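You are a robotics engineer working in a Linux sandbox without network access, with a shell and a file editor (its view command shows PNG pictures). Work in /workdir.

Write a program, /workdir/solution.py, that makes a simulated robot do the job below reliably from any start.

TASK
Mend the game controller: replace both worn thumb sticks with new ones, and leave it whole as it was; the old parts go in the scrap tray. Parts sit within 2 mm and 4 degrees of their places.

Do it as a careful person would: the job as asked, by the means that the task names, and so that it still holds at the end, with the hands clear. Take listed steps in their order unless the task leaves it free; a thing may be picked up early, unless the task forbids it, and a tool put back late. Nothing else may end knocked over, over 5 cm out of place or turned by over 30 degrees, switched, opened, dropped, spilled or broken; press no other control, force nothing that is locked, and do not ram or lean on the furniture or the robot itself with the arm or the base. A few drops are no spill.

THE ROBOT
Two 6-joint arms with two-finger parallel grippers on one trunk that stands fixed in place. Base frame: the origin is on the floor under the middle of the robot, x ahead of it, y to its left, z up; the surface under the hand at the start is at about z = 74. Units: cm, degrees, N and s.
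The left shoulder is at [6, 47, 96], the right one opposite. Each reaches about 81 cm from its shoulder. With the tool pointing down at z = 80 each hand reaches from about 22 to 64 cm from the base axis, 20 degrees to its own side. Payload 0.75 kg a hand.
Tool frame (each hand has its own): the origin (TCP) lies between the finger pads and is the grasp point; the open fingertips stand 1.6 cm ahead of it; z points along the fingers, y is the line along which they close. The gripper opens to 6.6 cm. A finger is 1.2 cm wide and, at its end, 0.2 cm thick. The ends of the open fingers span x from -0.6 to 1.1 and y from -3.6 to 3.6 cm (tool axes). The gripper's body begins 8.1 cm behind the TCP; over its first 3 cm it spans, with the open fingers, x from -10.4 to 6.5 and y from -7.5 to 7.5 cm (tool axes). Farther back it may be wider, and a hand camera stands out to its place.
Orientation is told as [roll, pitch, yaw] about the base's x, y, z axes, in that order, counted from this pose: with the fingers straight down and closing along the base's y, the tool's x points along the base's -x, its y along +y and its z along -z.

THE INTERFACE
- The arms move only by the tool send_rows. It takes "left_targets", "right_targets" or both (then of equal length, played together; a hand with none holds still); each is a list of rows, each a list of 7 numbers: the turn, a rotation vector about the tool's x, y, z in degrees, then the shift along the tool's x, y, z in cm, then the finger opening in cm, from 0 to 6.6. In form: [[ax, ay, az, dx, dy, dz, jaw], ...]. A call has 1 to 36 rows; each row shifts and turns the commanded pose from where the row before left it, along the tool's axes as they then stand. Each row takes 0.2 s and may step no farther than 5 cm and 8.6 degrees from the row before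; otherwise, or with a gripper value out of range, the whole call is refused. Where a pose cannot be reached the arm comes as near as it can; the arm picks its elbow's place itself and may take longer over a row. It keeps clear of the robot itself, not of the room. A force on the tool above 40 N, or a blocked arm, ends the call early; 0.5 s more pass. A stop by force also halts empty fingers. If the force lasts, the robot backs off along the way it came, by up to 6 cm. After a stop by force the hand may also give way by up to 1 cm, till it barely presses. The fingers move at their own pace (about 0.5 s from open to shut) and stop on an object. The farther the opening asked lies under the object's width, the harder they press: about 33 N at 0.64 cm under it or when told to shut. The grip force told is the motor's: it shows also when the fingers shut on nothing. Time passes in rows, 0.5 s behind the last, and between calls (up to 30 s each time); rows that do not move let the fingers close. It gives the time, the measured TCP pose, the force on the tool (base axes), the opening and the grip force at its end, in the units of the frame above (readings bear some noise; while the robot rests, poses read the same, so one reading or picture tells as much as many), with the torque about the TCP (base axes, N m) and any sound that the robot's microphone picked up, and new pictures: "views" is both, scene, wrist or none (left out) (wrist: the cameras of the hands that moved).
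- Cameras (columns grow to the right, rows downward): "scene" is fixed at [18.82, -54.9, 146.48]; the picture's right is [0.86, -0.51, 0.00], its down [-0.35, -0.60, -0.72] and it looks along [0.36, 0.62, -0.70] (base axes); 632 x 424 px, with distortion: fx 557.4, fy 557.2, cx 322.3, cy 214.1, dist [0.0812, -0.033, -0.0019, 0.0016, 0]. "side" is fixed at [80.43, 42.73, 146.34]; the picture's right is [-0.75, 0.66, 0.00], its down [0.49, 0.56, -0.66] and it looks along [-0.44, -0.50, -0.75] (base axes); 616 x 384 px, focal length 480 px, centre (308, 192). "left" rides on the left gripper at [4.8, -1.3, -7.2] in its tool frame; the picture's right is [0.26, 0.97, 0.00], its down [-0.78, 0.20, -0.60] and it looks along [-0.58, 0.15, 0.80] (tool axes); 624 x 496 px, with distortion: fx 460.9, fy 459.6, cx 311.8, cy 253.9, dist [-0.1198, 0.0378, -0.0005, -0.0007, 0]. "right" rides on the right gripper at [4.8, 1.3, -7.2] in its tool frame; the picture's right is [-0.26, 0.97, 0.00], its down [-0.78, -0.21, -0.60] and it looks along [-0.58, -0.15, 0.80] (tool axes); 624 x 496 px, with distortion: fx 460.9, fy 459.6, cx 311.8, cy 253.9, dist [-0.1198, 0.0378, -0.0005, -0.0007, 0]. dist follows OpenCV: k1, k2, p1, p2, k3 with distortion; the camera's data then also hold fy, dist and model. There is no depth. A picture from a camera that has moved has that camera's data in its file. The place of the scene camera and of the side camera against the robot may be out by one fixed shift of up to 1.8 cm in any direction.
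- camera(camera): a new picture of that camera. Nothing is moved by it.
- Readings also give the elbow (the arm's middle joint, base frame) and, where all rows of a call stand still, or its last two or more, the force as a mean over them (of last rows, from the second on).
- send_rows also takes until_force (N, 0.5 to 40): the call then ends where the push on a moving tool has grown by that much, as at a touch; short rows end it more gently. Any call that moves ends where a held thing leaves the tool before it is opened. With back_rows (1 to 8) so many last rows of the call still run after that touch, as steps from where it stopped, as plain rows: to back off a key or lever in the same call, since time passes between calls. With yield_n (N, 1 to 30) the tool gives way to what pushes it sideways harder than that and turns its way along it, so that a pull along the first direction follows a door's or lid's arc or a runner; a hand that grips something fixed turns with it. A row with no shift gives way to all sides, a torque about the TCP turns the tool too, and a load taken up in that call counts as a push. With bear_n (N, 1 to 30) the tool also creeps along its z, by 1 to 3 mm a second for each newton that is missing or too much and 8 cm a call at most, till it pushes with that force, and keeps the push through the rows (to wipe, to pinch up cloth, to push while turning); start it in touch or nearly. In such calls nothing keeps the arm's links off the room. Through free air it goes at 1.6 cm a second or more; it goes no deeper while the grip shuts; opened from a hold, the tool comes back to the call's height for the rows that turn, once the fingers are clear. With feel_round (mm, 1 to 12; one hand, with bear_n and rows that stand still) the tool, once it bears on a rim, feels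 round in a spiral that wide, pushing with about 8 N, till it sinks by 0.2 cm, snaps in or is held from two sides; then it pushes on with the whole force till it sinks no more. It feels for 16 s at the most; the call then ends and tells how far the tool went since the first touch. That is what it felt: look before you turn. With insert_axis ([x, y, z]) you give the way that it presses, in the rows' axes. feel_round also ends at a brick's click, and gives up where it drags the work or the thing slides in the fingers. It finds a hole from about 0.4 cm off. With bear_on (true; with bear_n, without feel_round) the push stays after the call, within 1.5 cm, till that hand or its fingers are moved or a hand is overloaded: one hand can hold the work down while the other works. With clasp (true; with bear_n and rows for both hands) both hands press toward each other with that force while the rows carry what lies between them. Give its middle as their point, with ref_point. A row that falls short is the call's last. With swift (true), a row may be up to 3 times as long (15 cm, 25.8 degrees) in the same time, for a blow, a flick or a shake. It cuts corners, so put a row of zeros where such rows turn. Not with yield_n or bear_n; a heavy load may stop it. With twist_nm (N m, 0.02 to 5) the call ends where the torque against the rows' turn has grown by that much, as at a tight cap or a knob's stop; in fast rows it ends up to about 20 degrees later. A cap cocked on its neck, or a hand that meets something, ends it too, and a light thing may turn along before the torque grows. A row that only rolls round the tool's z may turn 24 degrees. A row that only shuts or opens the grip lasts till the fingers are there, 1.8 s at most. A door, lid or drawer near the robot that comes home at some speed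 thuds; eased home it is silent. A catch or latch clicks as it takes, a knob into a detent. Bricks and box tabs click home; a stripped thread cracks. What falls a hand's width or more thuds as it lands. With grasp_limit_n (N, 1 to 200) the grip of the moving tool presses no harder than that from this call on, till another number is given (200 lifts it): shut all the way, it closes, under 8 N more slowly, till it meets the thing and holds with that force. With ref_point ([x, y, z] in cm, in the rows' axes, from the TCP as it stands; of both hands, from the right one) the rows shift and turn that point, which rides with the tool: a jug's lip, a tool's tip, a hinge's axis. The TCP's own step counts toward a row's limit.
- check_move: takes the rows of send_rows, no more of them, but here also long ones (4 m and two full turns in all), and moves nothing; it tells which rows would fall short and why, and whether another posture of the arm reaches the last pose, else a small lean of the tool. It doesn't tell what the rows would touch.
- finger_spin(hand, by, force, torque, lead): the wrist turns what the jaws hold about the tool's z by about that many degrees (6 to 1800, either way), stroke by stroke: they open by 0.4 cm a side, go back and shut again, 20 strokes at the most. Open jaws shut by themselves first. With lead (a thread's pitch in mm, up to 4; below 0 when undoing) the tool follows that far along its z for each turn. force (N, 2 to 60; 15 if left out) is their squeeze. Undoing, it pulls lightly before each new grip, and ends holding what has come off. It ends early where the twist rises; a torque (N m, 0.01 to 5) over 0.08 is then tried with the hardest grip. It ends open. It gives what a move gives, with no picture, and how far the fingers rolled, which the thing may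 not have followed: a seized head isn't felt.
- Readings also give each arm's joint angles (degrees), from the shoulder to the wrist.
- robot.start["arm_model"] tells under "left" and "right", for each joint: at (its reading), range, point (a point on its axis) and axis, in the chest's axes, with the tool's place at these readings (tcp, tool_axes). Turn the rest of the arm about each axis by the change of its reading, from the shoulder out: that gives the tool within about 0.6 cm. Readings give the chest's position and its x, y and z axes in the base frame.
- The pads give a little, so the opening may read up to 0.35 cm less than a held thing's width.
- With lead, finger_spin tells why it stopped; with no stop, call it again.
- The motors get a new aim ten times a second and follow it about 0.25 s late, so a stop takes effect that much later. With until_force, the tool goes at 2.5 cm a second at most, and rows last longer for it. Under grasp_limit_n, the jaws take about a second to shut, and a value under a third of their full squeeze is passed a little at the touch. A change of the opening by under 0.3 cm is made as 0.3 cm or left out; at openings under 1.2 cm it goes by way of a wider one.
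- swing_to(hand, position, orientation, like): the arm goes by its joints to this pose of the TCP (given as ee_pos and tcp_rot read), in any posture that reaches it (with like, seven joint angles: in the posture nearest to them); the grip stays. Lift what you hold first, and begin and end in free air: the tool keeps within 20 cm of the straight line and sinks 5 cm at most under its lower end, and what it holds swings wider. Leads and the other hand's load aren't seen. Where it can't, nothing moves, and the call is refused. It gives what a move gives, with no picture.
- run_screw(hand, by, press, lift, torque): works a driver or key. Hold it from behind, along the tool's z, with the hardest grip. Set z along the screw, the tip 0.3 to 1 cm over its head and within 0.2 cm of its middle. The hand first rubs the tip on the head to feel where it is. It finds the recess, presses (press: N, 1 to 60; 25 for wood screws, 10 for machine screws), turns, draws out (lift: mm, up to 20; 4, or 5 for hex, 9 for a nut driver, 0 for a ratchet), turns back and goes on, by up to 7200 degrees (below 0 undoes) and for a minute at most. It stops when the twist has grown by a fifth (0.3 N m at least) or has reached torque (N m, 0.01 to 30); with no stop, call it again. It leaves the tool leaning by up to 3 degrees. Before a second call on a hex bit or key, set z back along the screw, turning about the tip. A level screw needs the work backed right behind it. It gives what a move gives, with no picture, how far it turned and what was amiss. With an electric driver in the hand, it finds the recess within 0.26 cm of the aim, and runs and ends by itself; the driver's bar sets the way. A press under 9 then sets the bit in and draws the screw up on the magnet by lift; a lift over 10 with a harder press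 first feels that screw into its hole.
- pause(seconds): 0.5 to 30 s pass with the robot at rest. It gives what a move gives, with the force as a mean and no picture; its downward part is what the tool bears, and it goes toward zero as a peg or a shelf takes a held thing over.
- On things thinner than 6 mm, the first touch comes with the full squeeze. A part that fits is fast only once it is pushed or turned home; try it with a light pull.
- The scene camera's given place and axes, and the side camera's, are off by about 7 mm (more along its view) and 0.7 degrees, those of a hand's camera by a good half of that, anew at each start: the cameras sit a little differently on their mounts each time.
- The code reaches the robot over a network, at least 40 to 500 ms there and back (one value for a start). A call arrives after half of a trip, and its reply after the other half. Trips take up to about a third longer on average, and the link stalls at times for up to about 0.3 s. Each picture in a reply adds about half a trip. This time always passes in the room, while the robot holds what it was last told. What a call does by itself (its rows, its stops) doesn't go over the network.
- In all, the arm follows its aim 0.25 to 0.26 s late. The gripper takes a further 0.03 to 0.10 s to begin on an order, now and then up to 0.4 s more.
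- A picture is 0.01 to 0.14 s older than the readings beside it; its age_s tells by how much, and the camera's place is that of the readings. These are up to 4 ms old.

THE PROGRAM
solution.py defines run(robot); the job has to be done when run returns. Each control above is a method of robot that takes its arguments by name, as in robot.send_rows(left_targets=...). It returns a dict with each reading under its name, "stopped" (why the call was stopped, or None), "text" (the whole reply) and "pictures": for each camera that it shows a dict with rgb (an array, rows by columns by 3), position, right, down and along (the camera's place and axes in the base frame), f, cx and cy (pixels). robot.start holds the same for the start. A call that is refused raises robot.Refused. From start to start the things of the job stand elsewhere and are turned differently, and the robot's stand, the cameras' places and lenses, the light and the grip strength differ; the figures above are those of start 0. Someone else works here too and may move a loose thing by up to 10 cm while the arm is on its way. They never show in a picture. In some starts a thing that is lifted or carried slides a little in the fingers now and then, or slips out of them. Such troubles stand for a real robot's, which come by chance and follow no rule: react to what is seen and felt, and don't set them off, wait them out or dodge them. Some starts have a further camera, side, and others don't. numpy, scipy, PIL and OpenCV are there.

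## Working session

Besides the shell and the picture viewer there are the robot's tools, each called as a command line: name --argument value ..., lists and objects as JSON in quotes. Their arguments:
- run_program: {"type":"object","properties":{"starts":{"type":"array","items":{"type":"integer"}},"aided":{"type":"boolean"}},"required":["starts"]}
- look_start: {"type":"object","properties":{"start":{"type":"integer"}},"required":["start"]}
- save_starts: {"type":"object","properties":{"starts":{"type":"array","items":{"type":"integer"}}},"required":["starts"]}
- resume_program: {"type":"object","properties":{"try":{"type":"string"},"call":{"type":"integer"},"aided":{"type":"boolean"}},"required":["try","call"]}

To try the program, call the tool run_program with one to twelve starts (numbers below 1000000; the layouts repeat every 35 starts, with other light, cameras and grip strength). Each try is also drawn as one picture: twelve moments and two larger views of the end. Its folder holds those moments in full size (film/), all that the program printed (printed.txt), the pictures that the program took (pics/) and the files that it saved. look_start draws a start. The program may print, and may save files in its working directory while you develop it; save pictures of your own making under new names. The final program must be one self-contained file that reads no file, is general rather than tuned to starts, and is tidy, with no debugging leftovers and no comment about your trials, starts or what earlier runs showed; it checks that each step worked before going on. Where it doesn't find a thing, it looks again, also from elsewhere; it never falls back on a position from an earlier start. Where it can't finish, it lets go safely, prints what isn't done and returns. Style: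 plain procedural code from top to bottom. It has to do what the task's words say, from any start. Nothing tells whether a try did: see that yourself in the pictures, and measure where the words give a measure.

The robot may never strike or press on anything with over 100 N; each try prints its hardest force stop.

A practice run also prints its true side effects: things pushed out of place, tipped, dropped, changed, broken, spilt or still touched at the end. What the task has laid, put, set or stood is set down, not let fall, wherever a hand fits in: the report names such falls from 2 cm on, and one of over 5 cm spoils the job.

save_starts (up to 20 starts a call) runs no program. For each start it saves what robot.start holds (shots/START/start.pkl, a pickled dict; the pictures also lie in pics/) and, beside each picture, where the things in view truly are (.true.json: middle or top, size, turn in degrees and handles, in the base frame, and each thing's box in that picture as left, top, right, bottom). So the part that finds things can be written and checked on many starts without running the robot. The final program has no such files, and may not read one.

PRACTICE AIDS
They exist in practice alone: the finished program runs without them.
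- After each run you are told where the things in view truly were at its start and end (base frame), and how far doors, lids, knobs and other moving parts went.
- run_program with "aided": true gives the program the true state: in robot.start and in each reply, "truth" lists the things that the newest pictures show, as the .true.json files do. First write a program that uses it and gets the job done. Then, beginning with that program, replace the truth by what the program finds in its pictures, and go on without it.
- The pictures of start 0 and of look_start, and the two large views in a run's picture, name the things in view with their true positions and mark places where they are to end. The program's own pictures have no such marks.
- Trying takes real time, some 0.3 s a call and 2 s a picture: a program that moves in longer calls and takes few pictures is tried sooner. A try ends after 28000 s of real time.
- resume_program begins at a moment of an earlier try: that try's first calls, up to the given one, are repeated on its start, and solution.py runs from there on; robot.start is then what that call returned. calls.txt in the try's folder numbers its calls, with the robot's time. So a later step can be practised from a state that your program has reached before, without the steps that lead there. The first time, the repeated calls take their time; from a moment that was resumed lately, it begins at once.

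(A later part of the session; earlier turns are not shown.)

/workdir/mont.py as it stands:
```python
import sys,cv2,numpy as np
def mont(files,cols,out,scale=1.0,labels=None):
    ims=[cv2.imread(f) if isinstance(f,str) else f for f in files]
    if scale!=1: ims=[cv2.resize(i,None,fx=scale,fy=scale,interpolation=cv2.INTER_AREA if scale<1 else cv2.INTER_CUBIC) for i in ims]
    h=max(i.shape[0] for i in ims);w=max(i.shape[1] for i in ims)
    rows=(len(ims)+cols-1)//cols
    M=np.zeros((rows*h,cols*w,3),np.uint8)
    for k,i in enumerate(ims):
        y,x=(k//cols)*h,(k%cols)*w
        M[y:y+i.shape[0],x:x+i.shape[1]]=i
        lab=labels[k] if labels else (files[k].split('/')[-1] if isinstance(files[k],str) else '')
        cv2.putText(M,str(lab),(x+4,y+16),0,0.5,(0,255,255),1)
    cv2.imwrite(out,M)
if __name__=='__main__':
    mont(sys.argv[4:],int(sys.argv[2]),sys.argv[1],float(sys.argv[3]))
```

run_program --starts '[272,273,274,275,276,277,278,279,280,281,282,283]' --aided false

```text
start 272: the program ran to its end; ended at 716 s after 384 calls; force stops 0; side effects: none; picture: runs/074_start272/film.png
truly, at the start (base frame, cm): game controller middle [37.3, 3.4, 75.1], turned -105.0 degrees; new thumb stick middle [49.0, 12.5, 75.3], turned -29.0 degrees; new thumb stick middle [43.9, 22.3, 75.3], turned -103.0 degrees; stick retainer middle [39.3, 2.9, 75.7], turned -105.0 degrees; controller faceplate middle [39.6, 2.8, 76.1], turned -105.0 degrees; worn thumb stick middle [39.9, 5.1, 76.6], turned -105.0 degrees; worn thumb stick middle [38.7, 0.7, 76.6], turned -105.0 degrees; scrap top [48.8, -17.0, 74.4], turned -90.0 degrees; scrap tray middle [48.8, -17.0, 75.4], turned -90.0 degrees; cloth tray middle [41.8, -40.0, 75.1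], turned -90.0 degrees; controller leaflet middle [72.8, -1.1, 87.3], turned -80.0 degrees; phone frame middle [32.6, 46.0, 75.4], turned -90.0 degrees; flat battery middle [41.8, 46.0, 75.4], turned -90.0 degrees
truly, at the end (base frame, cm): game controller middle [38.4, 2.8, 75.1], turned -97.0 degrees; new thumb stick middle [40.2, 0.2, 76.6], turned -97.0 degrees; new thumb stick middle [40.8, 4.8, 76.6], turned -96.0 degrees; controller faceplate middle [40.8, 2.5, 76.1], turned -97.0 degrees; worn thumb stick middle [51.3, -19.4, 75.7], turned 180.0 degrees; worn thumb stick middle [46.4, -14.2, 75.7], turned -43.0 degrees; scrap top [48.8, -17.0, 74.4], turned -90.0 degrees; cloth tray middle [41.8, -40.0, 75.1], turned -90.0 degrees; phone frame middle [32.6, 46.0, 75.4], turned -90.0 degrees; flat battery middle [41.8, 46.0, 75.4], turned -90.0 degrees; large parts rest middle [41.8, 46.0, 74.9], turned -90.0 degrees; phone back shell middle [51.0, 46.0, 75.5], turned -90.0 degrees; scrap tray middle [48.8, -17.0, 75.4], turned -90.0 degrees
Trouble: the worn 1 is not where it was.
Both thumb sticks are replaced, and the worn ones are in the scrap tray.

start 273: the program ran to its end; ended at 630 s after 368 calls; force stops 0; side effects: none; picture: runs/074_start273/film.png
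truly, at the start (base frame, cm): game controller middle [30.7, 5.1, 75.1], turned -76.0 degrees; new thumb stick middle [45.7, 13.6, 75.3], turned 143.0 degrees; new thumb stick middle [39.3, 26.2, 75.3], turned -128.0 degrees; stick retainer middle [32.8, 5.6, 75.7], turned -76.0 degrees; controller faceplate middle [33.1, 5.7, 76.1], turned -76.0 degrees; worn thumb stick middle [32.2, 7.8, 76.6], turned -76.0 degrees; worn thumb stick middle [33.4, 3.4, 76.6], turned -76.0 degrees; scrap top [43.8, -17.0, 74.4], turned -90.0 degrees; flat battery middle [36.8, 46.0, 75.4], turned -90.0 degrees; large parts rest middle [36.8, 46.0, 74.9], turned -90.0 degrees; phone frame middle [27.6, 46.0, 75.4], turned -90.0 degrees; phone back shell middle [46.0, 46.0, 75.5], turned -90.0 degrees; scrap tray middle [43.8, -17.0, 75.4], turned -90.0 degrees; controller leaflet middle [67.7, 0.8, 87.3], turned -85.0 degrees
truly, at the end (base frame, cm): game controller middle [31.8, 5.6, 75.1], turned -75.0 degrees; new thumb stick middle [34.4, 3.9, 76.6], turned 106.0 degrees; new thumb stick middle [33.2, 8.4, 76.6], turned -74.0 degrees; stick retainer middle [33.8, 6.1, 75.7], turned -74.0 degrees; controller faceplate middle [34.1, 6.2, 76.1], turned -75.0 degrees; worn thumb stick middle [41.7, -18.6, 75.7], turned -44.0 degrees; worn thumb stick middle [46.0, -14.5, 75.7], turned 0.0 degrees; scrap top [43.8, -17.0, 74.4], turned -90.0 degrees; cloth tray middle [36.8, -40.0, 75.1], turned -90.0 degrees; flat battery middle [36.8, 46.0, 75.4], turned -90.0 degrees; phone frame middle [27.6, 46.0, 75.4], turned -90.0 degrees; large parts rest middle [36.8, 46.0, 74.9], turned -90.0 degrees; phone back shell middle [46.0, 46.0, 75.5], turned -90.0 degrees; scrap tray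 middle [43.8, -17.0, 75.4], turned -90.0 degrees
Trouble: the new 2 is not where it was.
Both thumb sticks are replaced, and the worn ones are in the scrap tray.

start 274: the program ran to its end; ended at 892 s after 403 calls; force stops 0; side effects: none; picture: runs/074_start274/film.png
truly, at the start (base frame, cm): game controller middle [39.1, -7.5, 75.1], turned -99.0 degrees; new thumb stick middle [53.2, -4.2, 75.3], turned -176.0 degrees; new thumb stick middle [52.0, 18.1, 75.3], turned 10.0 degrees; stick retainer middle [41.2, -7.8, 75.7], turned -99.0 degrees; controller faceplate middle [41.5, -7.8, 76.1], turned -99.0 degrees; worn thumb stick middle [41.5, -5.5, 76.6], turned -99.0 degrees; worn thumb stick middle [40.8, -10.1, 76.6], turned -99.0 degrees; scrap top [48.8, -27.0, 74.4], turned -90.0 degrees; scrap tray middle [48.8, -27.0, 75.4], turned -90.0 degrees; phone frame middle [32.6, 36.0, 75.4], turned -90.0 degrees; flat battery middle [41.8, 36.0, 75.4], turned -90.0 degrees
truly, at the end (base frame, cm): game controller middle [40.7, -0.6, 75.1], turned -104.0 degrees; new thumb stick middle [42.2, -3.4, 76.6], turned -104.0 degrees; new thumb stick middle [43.3, 1.1, 76.6], turned 76.0 degrees; stick retainer middle [42.8, -1.1, 75.7], turned -104.0 degrees; controller faceplate middle [37.9, 4.8, 75.7], turned -95.0 degrees; worn thumb stick middle [54.3, 6.6, 75.3], turned -85.0 degrees; worn thumb stick middle [51.1, 2.0, 75.3], turned -62.0 degrees; scrap top [48.8, -27.0, 74.4], turned -90.0 degrees; phone frame middle [32.6, 36.0, 75.4], turned -90.0 degrees; flat battery middle [41.8, 36.0, 75.4], turned -90.0 degrees; large parts rest middle [41.8, 36.0, 74.9], turned -90.0 degrees; phone back shell middle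 [51.0, 36.0, 75.5], turned -90.0 degrees; cloth tray middle [41.8, -50.0, 75.1], turned -90.0 degrees; scrap tray middle [48.8, -27.0, 75.4], turned -90.0 degrees; phone leaflet middle [69.7, 56.5, 87.3], turned -90.0 degrees
Trouble: the worn 2 does not come loose.
Trouble: the plate is not where it was.
Trouble: the plate slipped out of the fingers.
Trouble: there is no way to move the controller.
Trouble: there is no way to move the controller.
Trouble: there is no way to move the controller.
Trouble: there is no way to move the controller.
Trouble: there is no way to move the controller.
Trouble: there is no way to move the controller.
Trouble: there is no way to move the controller.
Trouble: there is no way to move the controller.
Not done: put the plate on; put the worn 1 in the tray; put the worn 2 in the tray; put the controller back

start 275: the program ran to its end; ended at 665 s after 397 calls; force stops 0; side effects: none; picture: runs/074_start275/film.png
truly, at the start (base frame, cm): game controller middle [33.5, -4.3, 75.1], turned -77.0 degrees; new thumb stick middle [45.8, 13.6, 75.3], turned -120.0 degrees; new thumb stick middle [45.9, 3.8, 75.3], turned -176.0 degrees; stick retainer middle [35.6, -3.8, 75.7], turned -77.0 degrees; controller faceplate middle [35.9, -3.7, 76.1], turned -77.0 degrees; worn thumb stick middle [35.1, -1.6, 76.6], turned -77.0 degrees; worn thumb stick middle [36.1, -6.0, 76.6], turned -77.0 degrees; scrap top [48.8, -22.0, 74.4], turned -90.0 degrees; scrap tray middle [48.8, -22.0, 75.4], turned -90.0 degrees; phone frame middle [32.6, 41.0, 75.4], turned -90.0 degrees; cloth tray middle [41.8, -45.0, 75.1], turned -90.0 degrees; flat battery middle [41.8, 41.0, 75.4], turned -90.0 degrees; large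 parts rest middle [41.8, 41.0, 74.9], turned -90.0 degrees; phone back shell middle [51.0, 41.0, 75.5], turned -90.0 degrees; controller leaflet middle [73.1, -8.5, 87.3], turned -78.0 degrees
truly, at the end (base frame, cm): game controller middle [34.1, -5.0, 75.1], turned -77.0 degrees; new thumb stick middle [35.6, -2.3, 76.6], turned -77.0 degrees; new thumb stick middle [36.6, -6.8, 76.6], turned -77.0 degrees; stick retainer middle [36.1, -4.5, 75.7], turned -77.0 degrees; controller faceplate middle [36.4, -4.5, 76.1], turned -77.0 degrees; worn thumb stick middle [51.5, -23.7, 75.7], turned -135.0 degrees; worn thumb stick middle [47.5, -19.7, 75.7], turned -179.0 degrees; scrap top [49.0, -21.9, 74.4], turned -90.0 degrees; phone frame middle [32.6, 41.0, 75.4], turned -90.0 degrees; flat battery middle [41.8, 41.0, 75.4], turned -90.0 degrees; large parts rest middle [41.8, 41.0, 74.9], turned -90.0 degrees; cloth tray middle [41.8, -45.0, 75.1], turned -90.0 degrees; phone back shell middle [51.0, 41.0, 75.5], turned -90.0 degrees; scrap tray middle [49.0, -21.9, 75.4], turned -90.0 degrees
Both thumb sticks are replaced, and the worn ones are in the scrap tray.

start 276: the program ran to its end; ended at 843 s after 381 calls; force stops 0; side effects: none; picture: runs/074_start276/film.png
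truly, at the start (base frame, cm): game controller middle [33.3, 16.9, 75.1], turned -32.0 degrees; new thumb stick middle [36.6, 29.7, 75.3], turned -20.0 degrees; new thumb stick middle [46.5, 21.5, 75.3], turned -84.0 degrees; controller faceplate middle [34.6, 18.9, 76.1], turned -32.0 degrees; worn thumb stick middle [32.5, 19.9, 76.6], turned -32.0 degrees; worn thumb stick middle [36.4, 17.4, 76.6], turned -32.0 degrees; scrap top [43.8, -12.0, 74.4], turned -90.0 degrees; flat battery middle [36.8, 51.0, 75.4], turned -90.0 degrees; phone back shell middle [46.0, 51.0, 75.5], turned -90.0 degrees; large parts rest middle [36.8, 51.0, 74.9], turned -90.0 degrees; phone frame middle [27.6, 51.0, 75.4], turned -90.0 degrees; scrap tray middle [43.8, -12.0, 75.4], turned -90.0 degrees; controller leaflet middle [65.4, 12.5, 87.3], turned -90.0 degrees; cloth tray middle [36.8, -35.0, 75.1], turned -90.0 degrees; phone leaflet middle [64.7, 71.5, 87.3], turned -90.0 degrees
truly, at the end (base frame, cm): game controller middle [33.0, 16.9, 75.1], turned -33.0 degrees; new thumb stick middle [32.2, 19.9, 76.6], turned 147.0 degrees; new thumb stick middle [36.0, 17.4, 76.6], turned -31.0 degrees; stick retainer middle [34.1, 18.6, 75.7], turned -32.0 degrees; controller faceplate middle [34.3, 18.9, 76.1], turned -32.0 degrees; worn thumb stick middle [46.0, -13.4, 75.7], turned -135.0 degrees; worn thumb stick middle [41.6, -9.2, 75.7], turned -89.0 degrees; scrap top [43.9, -11.8, 74.4], turned -90.0 degrees; cloth tray middle [36.8, -35.0, 75.1], turned -90.0 degrees; flat battery middle [36.8, 51.0, 75.4], turned -90.0 degrees; phone frame middle [27.6, 51.0, 75.4], turned -90.0 degrees; large parts rest middle [36.8, 51.0, 74.9], turned -90.0 degrees; phone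 back shell middle [46.0, 51.0, 75.5], turned -90.0 degrees; scrap tray middle [43.9, -11.8, 75.4], turned -90.0 degrees; controller leaflet middle [65.4, 12.5, 87.3], turned -90.0 degrees
Both thumb sticks are replaced, and the worn ones are in the scrap tray.

start 277: the program ran to its end; ended at 906 s after 519 calls; force stops 0; side effects: none; picture: runs/074_start277/film.png
truly, at the start (base frame, cm): game controller middle [35.1, 3.0, 75.1], turned -77.0 degrees; new thumb stick middle [45.7, -8.8, 75.3], turned -91.0 degrees; new thumb stick middle [44.1, 15.1, 75.3], turned 115.0 degrees; stick retainer middle [37.2, 3.5, 75.7], turned -77.0 degrees; controller faceplate middle [37.4, 3.5, 76.1], turned -77.0 degrees; worn thumb stick middle [36.6, 5.7, 76.6], turned -77.0 degrees; worn thumb stick middle [37.7, 1.2, 76.6], turned -77.0 degrees; scrap top [43.8, -27.0, 74.4], turned -90.0 degrees; flat battery middle [36.8, 36.0, 75.4], turned -90.0 degrees; phone frame middle [27.6, 36.0, 75.4], turned -90.0 degrees; large parts rest middle [36.8, 36.0, 74.9], turned -90.0 degrees; scrap tray middle [43.8, -27.0, 75.4], turned -90.0 degrees; phone back shell middle [46.0, 36.0, 75.5], turned -90.0 degrees; controller leaflet middle [64.6, -15.5, 87.3], turned -84.0 degrees
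truly, at the end (base frame, cm): game controller middle [36.1, 2.9, 75.1], turned -75.0 degrees; new thumb stick middle [38.7, 1.2, 76.6], turned -74.0 degrees; new thumb stick middle [37.5, 5.7, 76.6], turned 106.0 degrees; stick retainer middle [38.1, 3.4, 75.7], turned -74.0 degrees; controller faceplate middle [38.4, 3.5, 76.1], turned -75.0 degrees; worn thumb stick middle [46.6, -29.1, 75.7], turned -136.0 degrees; worn thumb stick middle [41.8, -24.8, 75.7], turned 135.0 degrees; scrap top [43.8, -27.0, 74.4], turned -90.0 degrees; flat battery middle [36.8, 36.0, 75.4], turned -90.0 degrees; phone frame middle [27.6, 36.0, 75.4], turned -90.0 degrees; large parts rest middle [36.8, 36.0, 74.9], turned -90.0 degrees; phone back shell middle [46.0, 36.0, 75.5], turned -90.0 degrees; scrap tray middle [43.8, -27.0, 75.4], turned -90.0 degrees; cloth tray middle [36.8, -50.0, 75.1], turned -90.0 degrees; controller leaflet middle [63.8, -19.2, 87.3], turned -77.0 degrees; phone leaflet middle [64.7, 56.5, 87.3], turned -90.0 degrees
Trouble: the worn 2 does not come loose.
Trouble: the worn 2 does not come loose.
Both thumb sticks are replaced, and the worn ones are in the scrap tray.

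start 278: the program ran to its end; ended at 1136 s after 610 calls; force stops 0; side effects: none; picture: runs/074_start278/film.png
truly, at the start (base frame, cm): game controller middle [43.4, 1.6, 75.1], turned -81.0 degrees; new thumb stick middle [49.4, 16.6, 75.3], turned 12.0 degrees; new thumb stick middle [51.5, 24.8, 75.3], turned -54.0 degrees; stick retainer middle [45.5, 1.9, 75.7], turned -81.0 degrees; controller faceplate middle [45.8, 2.0, 76.1], turned -81.0 degrees; worn thumb stick middle [45.1, 4.2, 76.6], turned -81.0 degrees; worn thumb stick middle [45.9, -0.3, 76.6], turned -81.0 degrees; scrap top [48.8, -22.0, 74.4], turned -90.0 degrees; scrap tray middle [48.8, -22.0, 75.4], turned -90.0 degrees; phone frame middle [32.6, 41.0, 75.4], turned -90.0 degrees; flat battery middle [41.8, 41.0, 75.4], turned -90.0 degrees; large parts rest middle [41.8, 41.0, 74.9], turned -90.0 degrees; phone back shell middle [51.0, 41.0, 75.5], turned -90.0 degrees; cloth tray middle [41.8, -45.0, 75.1], turned -90.0 degrees
truly, at the end (base frame, cm): game controller middle [43.2, 0.9, 75.1], turned -81.0 degrees; new thumb stick middle [45.6, -1.0, 76.6], turned 99.0 degrees; new thumb stick middle [44.9, 3.5, 76.6], turned -80.0 degrees; stick retainer middle [45.2, 1.3, 75.7], turned -80.0 degrees; controller faceplate middle [45.5, 1.3, 76.1], turned -81.0 degrees; worn thumb stick middle [51.1, -18.9, 75.7], turned -45.0 degrees; worn thumb stick middle [46.1, -23.4, 75.7], turned 0.0 degrees; scrap top [48.8, -22.0, 74.4], turned -90.0 degrees; phone frame middle [32.6, 41.0, 75.4], turned -90.0 degrees; flat battery middle [41.8, 41.0, 75.4], turned -90.0 degrees; cloth tray middle [41.8, -45.0, 75.1], turned -90.0 degrees; large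 parts rest middle [41.8, 41.0, 74.9], turned -90.0 degrees; phone back shell middle [51.0, 41.0, 75.5], turned -90.0 degrees; scrap tray middle [48.8, -22.0, 75.4], turned -90.0 degrees
Trouble: the plate does not come loose.
Trouble: the plate does not pass the caps.
Both thumb sticks are replaced, and the worn ones are in the scrap tray.

start 279: the program ran to its end; ended at 691 s after 418 calls; force stops 0; side effects: none; picture: runs/074_start279/film.png
truly, at the start (base frame, cm): game controller middle [32.6, 8.8, 75.1], turned -67.0 degrees; new thumb stick middle [39.2, -7.4, 75.3], turned 84.0 degrees; new thumb stick middle [53.6, 23.7, 75.3], turned 48.0 degrees; stick retainer middle [34.5, 9.6, 75.7], turned -67.0 degrees; controller faceplate middle [34.8, 9.7, 76.1], turned -67.0 degrees; worn thumb stick middle [33.6, 11.7, 76.6], turned -67.0 degrees; worn thumb stick middle [35.4, 7.5, 76.6], turned -67.0 degrees; scrap top [48.8, -22.0, 74.4], turned -90.0 degrees; flat battery middle [41.8, 41.0, 75.4], turned -90.0 degrees; phone frame middle [32.6, 41.0, 75.4], turned -90.0 degrees; large parts rest middle [41.8, 41.0, 74.9], turned -90.0 degrees; phone back shell middle [51.0, 41.0, 75.5], turned -90.0 degrees; scrap tray middle [48.8, -22.0, 75.4], turned -90.0 degrees
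truly, at the end (base frame, cm): game controller middle [31.7, 8.8, 75.1], turned -70.0 degrees; new thumb stick middle [32.9, 11.7, 76.6], turned 110.0 degrees; new thumb stick middle [34.5, 7.4, 76.6], turned 111.0 degrees; stick retainer middle [33.7, 9.5, 75.7], turned -69.0 degrees; controller faceplate middle [34.0, 9.6, 76.1], turned -70.0 degrees; worn thumb stick middle [46.4, -19.7, 75.7], turned -135.0 degrees; worn thumb stick middle [51.3, -24.3, 75.7], turned -180.0 degrees; scrap top [48.8, -22.0, 74.4], turned -90.0 degrees; phone frame middle [32.6, 41.0, 75.4], turned -90.0 degrees; flat battery middle [41.8, 41.0, 75.4], turned -90.0 degrees; cloth tray middle [41.8, -45.0, 75.1], turned -90.0 degrees; large parts rest middle [41.8, 41.0, 74.9], turned -90.0 degrees; phone back shell middle [51.0, 41.0, 75.5], turned -90.0 degrees; scrap tray middle [48.8, -22.0, 75.4], turned -90.0 degrees
Both thumb sticks are replaced, and the worn ones are in the scrap tray.

start 280: the program ran to its end; ended at 820 s after 419 calls; force stops 0; side effects: none; picture: runs/074_start280/film.png
truly, at the start (base frame, cm): game controller middle [40.0, 9.0, 75.1], turned -131.0 degrees; new thumb stick middle [52.6, 27.0, 75.3], turned -88.0 degrees; new thumb stick middle [59.1, 6.3, 75.3], turned -71.0 degrees; stick retainer middle [41.6, 7.6, 75.7], turned -131.0 degrees; controller faceplate middle [41.8, 7.4, 76.1], turned -131.0 degrees; worn thumb stick middle [43.1, 9.4, 76.6], turned -131.0 degrees; worn thumb stick middle [40.1, 5.9, 76.6], turned -131.0 degrees; scrap top [53.8, -22.0, 74.4], turned -90.0 degrees; phone frame middle [37.6, 41.0, 75.4], turned -90.0 degrees; flat battery middle [46.8, 41.0, 75.4], turned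 -90.0 degrees; large parts rest middle [46.8, 41.0, 74.9], turned -90.0 degrees; scrap tray middle [53.8, -22.0, 75.4], turned -90.0 degrees; phone back shell middle [56.0, 41.0, 75.5], turned -90.0 degrees; controller leaflet middle [73.4, 2.6, 87.3], turned -94.0 degrees
truly, at the end (base frame, cm): game controller middle [40.0, 8.3, 75.1], turned -131.0 degrees; new thumb stick middle [43.1, 8.7, 76.6], turned -130.0 degrees; new thumb stick middle [40.1, 5.2, 76.6], turned -130.0 degrees; stick retainer middle [41.6, 7.0, 75.7], turned -131.0 degrees; controller faceplate middle [41.8, 6.8, 76.1], turned -131.0 degrees; worn thumb stick middle [56.2, -24.3, 75.7], turned 180.0 degrees; worn thumb stick middle [51.6, -20.4, 75.7], turned -45.0 degrees; scrap top [53.9, -22.0, 74.4], turned -90.0 degrees; phone frame middle [37.6, 41.0, 75.4], turned -90.0 degrees; flat battery middle [46.8, 41.0, 75.4], turned -90.0 degrees; cloth tray middle [46.8, -45.0, 75.1], turned -90.0 degrees; large parts rest middle [46.8, 41.0, 74.9], turned -90.0 degrees; phone back shell middle [56.0, 41.0, 75.5], turned -90.0 degrees; scrap tray middle [53.9, -22.0, 75.4], turned -90.0 degrees
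Both thumb sticks are replaced, and the worn ones are in the scrap tray.

start 281: the program ran to its end; ended at 1474 s after 657 calls; force stops 0; side effects: none; picture: runs/074_start281/film.png
truly, at the start (base frame, cm): game controller middle [37.7, 6.8, 75.1], turned -104.0 degrees; new thumb stick middle [48.6, 10.4, 75.3], turned 78.0 degrees; new thumb stick middle [51.2, 18.1, 75.3], turned -68.0 degrees; stick retainer middle [39.8, 6.3, 75.7], turned -104.0 degrees; controller faceplate middle [40.1, 6.2, 76.1], turned -104.0 degrees; worn thumb stick middle [40.3, 8.5, 76.6], turned -104.0 degrees; worn thumb stick middle [39.2, 4.1, 76.6], turned -104.0 degrees; scrap top [48.8, -12.0, 74.4], turned -90.0 degrees; scrap tray middle [48.8, -12.0, 75.4], turned -90.0 degrees; phone frame middle [32.6, 51.0, 75.4], turned -90.0 degrees; flat battery middle [41.8, 51.0, 75.4], turned -90.0 degrees; cloth tray middle [41.8, -35.0, 75.1], turned -90.0 degrees; large parts rest middle [41.8, 51.0, 74.9], turned -90.0 degrees; phone back shell middle [51.0, 51.0, 75.5], turned -90.0 degrees; controller leaflet middle [70.4, 8.6, 87.3], turned -87.0 degrees
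truly, at the end (base frame, cm): game controller middle [40.7, 9.0, 75.1], turned -109.0 degrees; new thumb stick middle [43.1, 10.2, 76.4], turned -75.0 degrees; new thumb stick middle [41.3, 4.2, 76.4], turned 74.0 degrees; stick retainer middle [46.9, 4.5, 74.4], turned -109.0 degrees; controller faceplate middle [43.4, 24.7, 74.6], turned -106.0 degrees; worn thumb stick middle [52.5, 4.9, 75.3], turned -89.0 degrees; worn thumb stick middle [48.5, -1.1, 75.3], turned -92.0 degrees; scrap top [48.8, -12.0, 74.4], turned -90.0 degrees; cloth tray middle [41.8, -35.0, 75.1], turned -90.0 degrees; large parts rest middle [41.8, 51.0, 74.9], turned -90.0 degrees; phone back shell middle [51.0, 51.0, 75.5], turned -90.0 degrees; scrap tray middle [48.8, -12.0, 75.4], turned -90.0 degrees
Trouble: the retainer slipped out of the fingers.
Trouble: the retainer is not where it was.
Trouble: the left hand does not get to its part.
Trouble: the retainer is not where it was.
Trouble: the retainer is not where it was.
Trouble: the retainer is not where it was.
Trouble: the retainer is not where it was.
Trouble: the retainer is not where it was.
Trouble: the retainer is not where it was.
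Trouble: the retainer is not where it was.
Not done: put the retainer on; put the plate on; put the worn 1 in the tray; put the worn 2 in the tray; put the controller back

start 282: the program ran to its end; ended at 631 s after 358 calls; force stops 0; side effects: none; picture: runs/074_start282/film.png
truly, at the start (base frame, cm): game controller middle [38.9, 1.4, 75.1], turned -100.0 degrees; new thumb stick middle [51.3, 10.1, 75.3], turned -34.0 degrees; new thumb stick middle [51.4, 22.2, 75.3], turned -103.0 degrees; stick retainer middle [41.0, 1.1, 75.7], turned -100.0 degrees; controller faceplate middle [41.3, 1.0, 76.1], turned -100.0 degrees; worn thumb stick middle [41.4, 3.3, 76.6], turned -100.0 degrees; worn thumb stick middle [40.6, -1.2, 76.6], turned -100.0 degrees; scrap top [48.8, -17.0, 74.4], turned -90.0 degrees; scrap tray middle [48.8, -17.0, 75.4], turned -90.0 degrees; cloth tray middle [41.8, -40.0, 75.1], turned -90.0 degrees; phone frame middle [32.6, 46.0, 75.4], turned -90.0 degrees; controller leaflet middle [70.7, 2.0, 87.3], turned -94.0 degrees; flat battery middle [41.8, 46.0, 75.4], turned -90.0 degrees; large parts rest middle [41.8, 46.0, 74.9], turned -90.0 degrees
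truly, at the end (base frame, cm): game controller middle [39.3, 1.8, 75.1], turned -100.0 degrees; new thumb stick middle [41.7, 3.7, 76.6], turned -100.0 degrees; new thumb stick middle [40.9, -0.8, 76.6], turned -99.0 degrees; stick retainer middle [41.3, 1.5, 75.7], turned -99.0 degrees; controller faceplate middle [41.6, 1.4, 76.1], turned -100.0 degrees; worn thumb stick middle [51.0, -15.0, 75.7], turned -1.0 degrees; worn thumb stick middle [46.7, -14.7, 75.7], turned -179.0 degrees; scrap top [48.9, -16.9, 74.4], turned -90.0 degrees; phone frame middle [32.6, 46.0, 75.4], turned -90.0 degrees; flat battery middle [41.8, 46.0, 75.4], turned -90.0 degrees; large parts rest middle [41.8, 46.0, 74.9], turned -90.0 degrees; cloth tray middle [41.8, -40.0, 75.1], turned -90.0 degrees; phone back shell middle [51.0, 46.0, 75.5], turned -90.0 degrees; scrap tray middle [48.9, -16.9, 75.4], turned -90.0 degrees
Both thumb sticks are replaced, and the worn ones are in the scrap tray.

start 283: the program ran to its end; ended at 852 s after 451 calls; force stops 0; side effects: none; picture: runs/074_start283/film.png
truly, at the start (base frame, cm): game controller middle [37.9, -3.3, 75.1], turned -113.0 degrees; new thumb stick middle [46.8, 11.5, 75.3], turned 81.0 degrees; new thumb stick middle [50.0, 18.8, 75.3], turned 73.0 degrees; stick retainer middle [39.8, -4.1, 75.7], turned -113.0 degrees; controller faceplate middle [40.1, -4.2, 76.1], turned -113.0 degrees; worn thumb stick middle [40.7, -2.0, 76.6], turned -113.0 degrees; worn thumb stick middle [38.9, -6.2, 76.6], turned -113.0 degrees; scrap top [55.1, 0.3, 74.4], turned 9.0 degrees; scrap tray middle [55.1, 0.3, 75.4], turned 9.0 degrees; cloth tray middle [46.8, -40.0, 75.1], turned -90.0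 degrees; phone frame middle [37.6, 46.0, 75.4], turned -90.0 degrees; flat battery middle [46.8, 46.0, 75.4], turned -90.0 degrees
truly, at the end (base frame, cm): game controller middle [37.9, -3.1, 75.1], turned -112.0 degrees; new thumb stick middle [40.7, -1.8, 76.6], turned 68.0 degrees; new thumb stick middle [39.0, -6.0, 76.6], turned 68.0 degrees; controller faceplate middle [40.1, -4.0, 76.1], turned -112.0 degrees; worn thumb stick middle [57.1, 2.4, 75.7], turned -82.0 degrees; worn thumb stick middle [52.9, 1.8, 75.7], turned -80.0 degrees; scrap top [55.1, 0.3, 74.4], turned 9.0 degrees; phone frame middle [37.6, 46.0, 75.4], turned -90.0 degrees; cloth tray middle [46.8, -40.0, 75.1], turned -90.0 degrees; flat battery middle [46.8, 46.0, 75.4], turned -90.0 degrees; large parts rest middle [46.8, 46.0, 74.9], turned -90.0 degrees; phone back shell middle [56.0, 46.0, 75.5], turned -90.0 degrees
Trouble: the worn 2 does not come loose.
Both thumb sticks are replaced, and the worn ones are in the scrap tray.
```

```bash
cd /workdir; cat pv.py; ls runs/074_start274/pics | grep png | tail -30 | tr '\n' ' '; echo; ls runs/074_start281/pics | grep png | sort -n | awk -F_ '$1>300' | tr '\n' ' '; tail -3 runs/074_start274/calls.txt
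```

```text
# pv.py run-dir first last [cols scale] : montage of the program's pictures, labelled with call and time
import sys,glob,json
from mont import mont
d,a,b=sys.argv[1],int(sys.argv[2]),int(sys.argv[3])
cols,scale=(int(sys.argv[4]),float(sys.argv[5])) if len(sys.argv)>4 else (5,0.5)
num=lambda f:int(f.split('/')[-1].split('_')[0])
fs=[f for f in sorted(glob.glob(d+'/pics/*.png'),key=num) if num(f)>0]
calls=[l.split() for l in open(d+'/calls.txt') if 'camera' in l]
z=[(f,c) for f,c in zip(fs,calls) if a<=int(c[0])<=b]
print(len(fs),len(calls),len(z))
mont([f for f,c in z],cols,'v/a.png',scale,[f"c{c[0]} {c[1]}s {f.split('/')[-1][:-4]}" for f,c in z])
355_left.png 357_left.png 361_left.png 369_left.png 371_left.png 373_left.png 377_left.png 381_left.png 383_left.png 385_left.png 387_left.png 389_left.png 391_left.png 394_left.png 400_left.png 404_left.png 409_left.png 411_left.png 413_left.png 416_left.png 419_left.png 422_left.png 431_left.png 434_left.png 436_left.png 439_left.png 441_left.png 444_left.png 446_left.png 449_left.png 
305_left.png 307_left.png 310_left.png 323_left.png 325_left.png 344_left.png 346_left.png 350_left.png 351_left.png 353_left.png 359_left.png 378_left.png 380_left.png 390_left.png 394_right.png 396_right.png 398_right.png 404_left.png 406_left.png 418_right.png 420_right.png 422_right.png 428_left.png 430_left.png 449_left.png 458_left.png 462_right.png 464_right.png 466_right.png 472_left.png 474_left.png 493_left.png 502_left.png 506_right.png 508_right.png 510_right.png 516_left.png 518_left.png 537_left.png 546_left.png 550_right.png 552_right.png 554_right.png 560_left.png 562_left.png 579_left.png 589_left.png 592_right.png 594_right.png 597_right.png 603_left.png 605_left.png 623_left.png 633_left.png 636_right.png 638_right.png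 640_right.png 646_left.png 648_left.png 668_left.png 677_left.png 681_right.png 683_right.png 685_right.png 691_left.png 693_left.png 712_left.png 401 857.2 s camera
402 890.4 s send_rows
403 892.2 s send_rows
```

```bash
cd /workdir && python3 pv.py runs/074_start274 352 403 5 0.5 && cp v/a.png v/b.png && python3 pv.py runs/074_start281 245 400 5 0.5; grep -n camera runs/074_start281/calls.txt | sed -n '60,100p' | awk '{printf "%s ",$1}'
```

```text
117 117 17
153 153 32
187:187 189:189 191:191 193:193 195:195 198:198 206:206 208:208 210:210 215:215 218:218 220:220 222:222 224:224 226:226 228:228 230:230 234:234 236:236 238:238 247:247 249:249 251:251 253:253 255:255 257:257 259:259 263:263 265:265 267:267 280:280 282:282 300:300 302:302 305:305 306:306 308:308 314:314 332:332 334:334 343:343 
```

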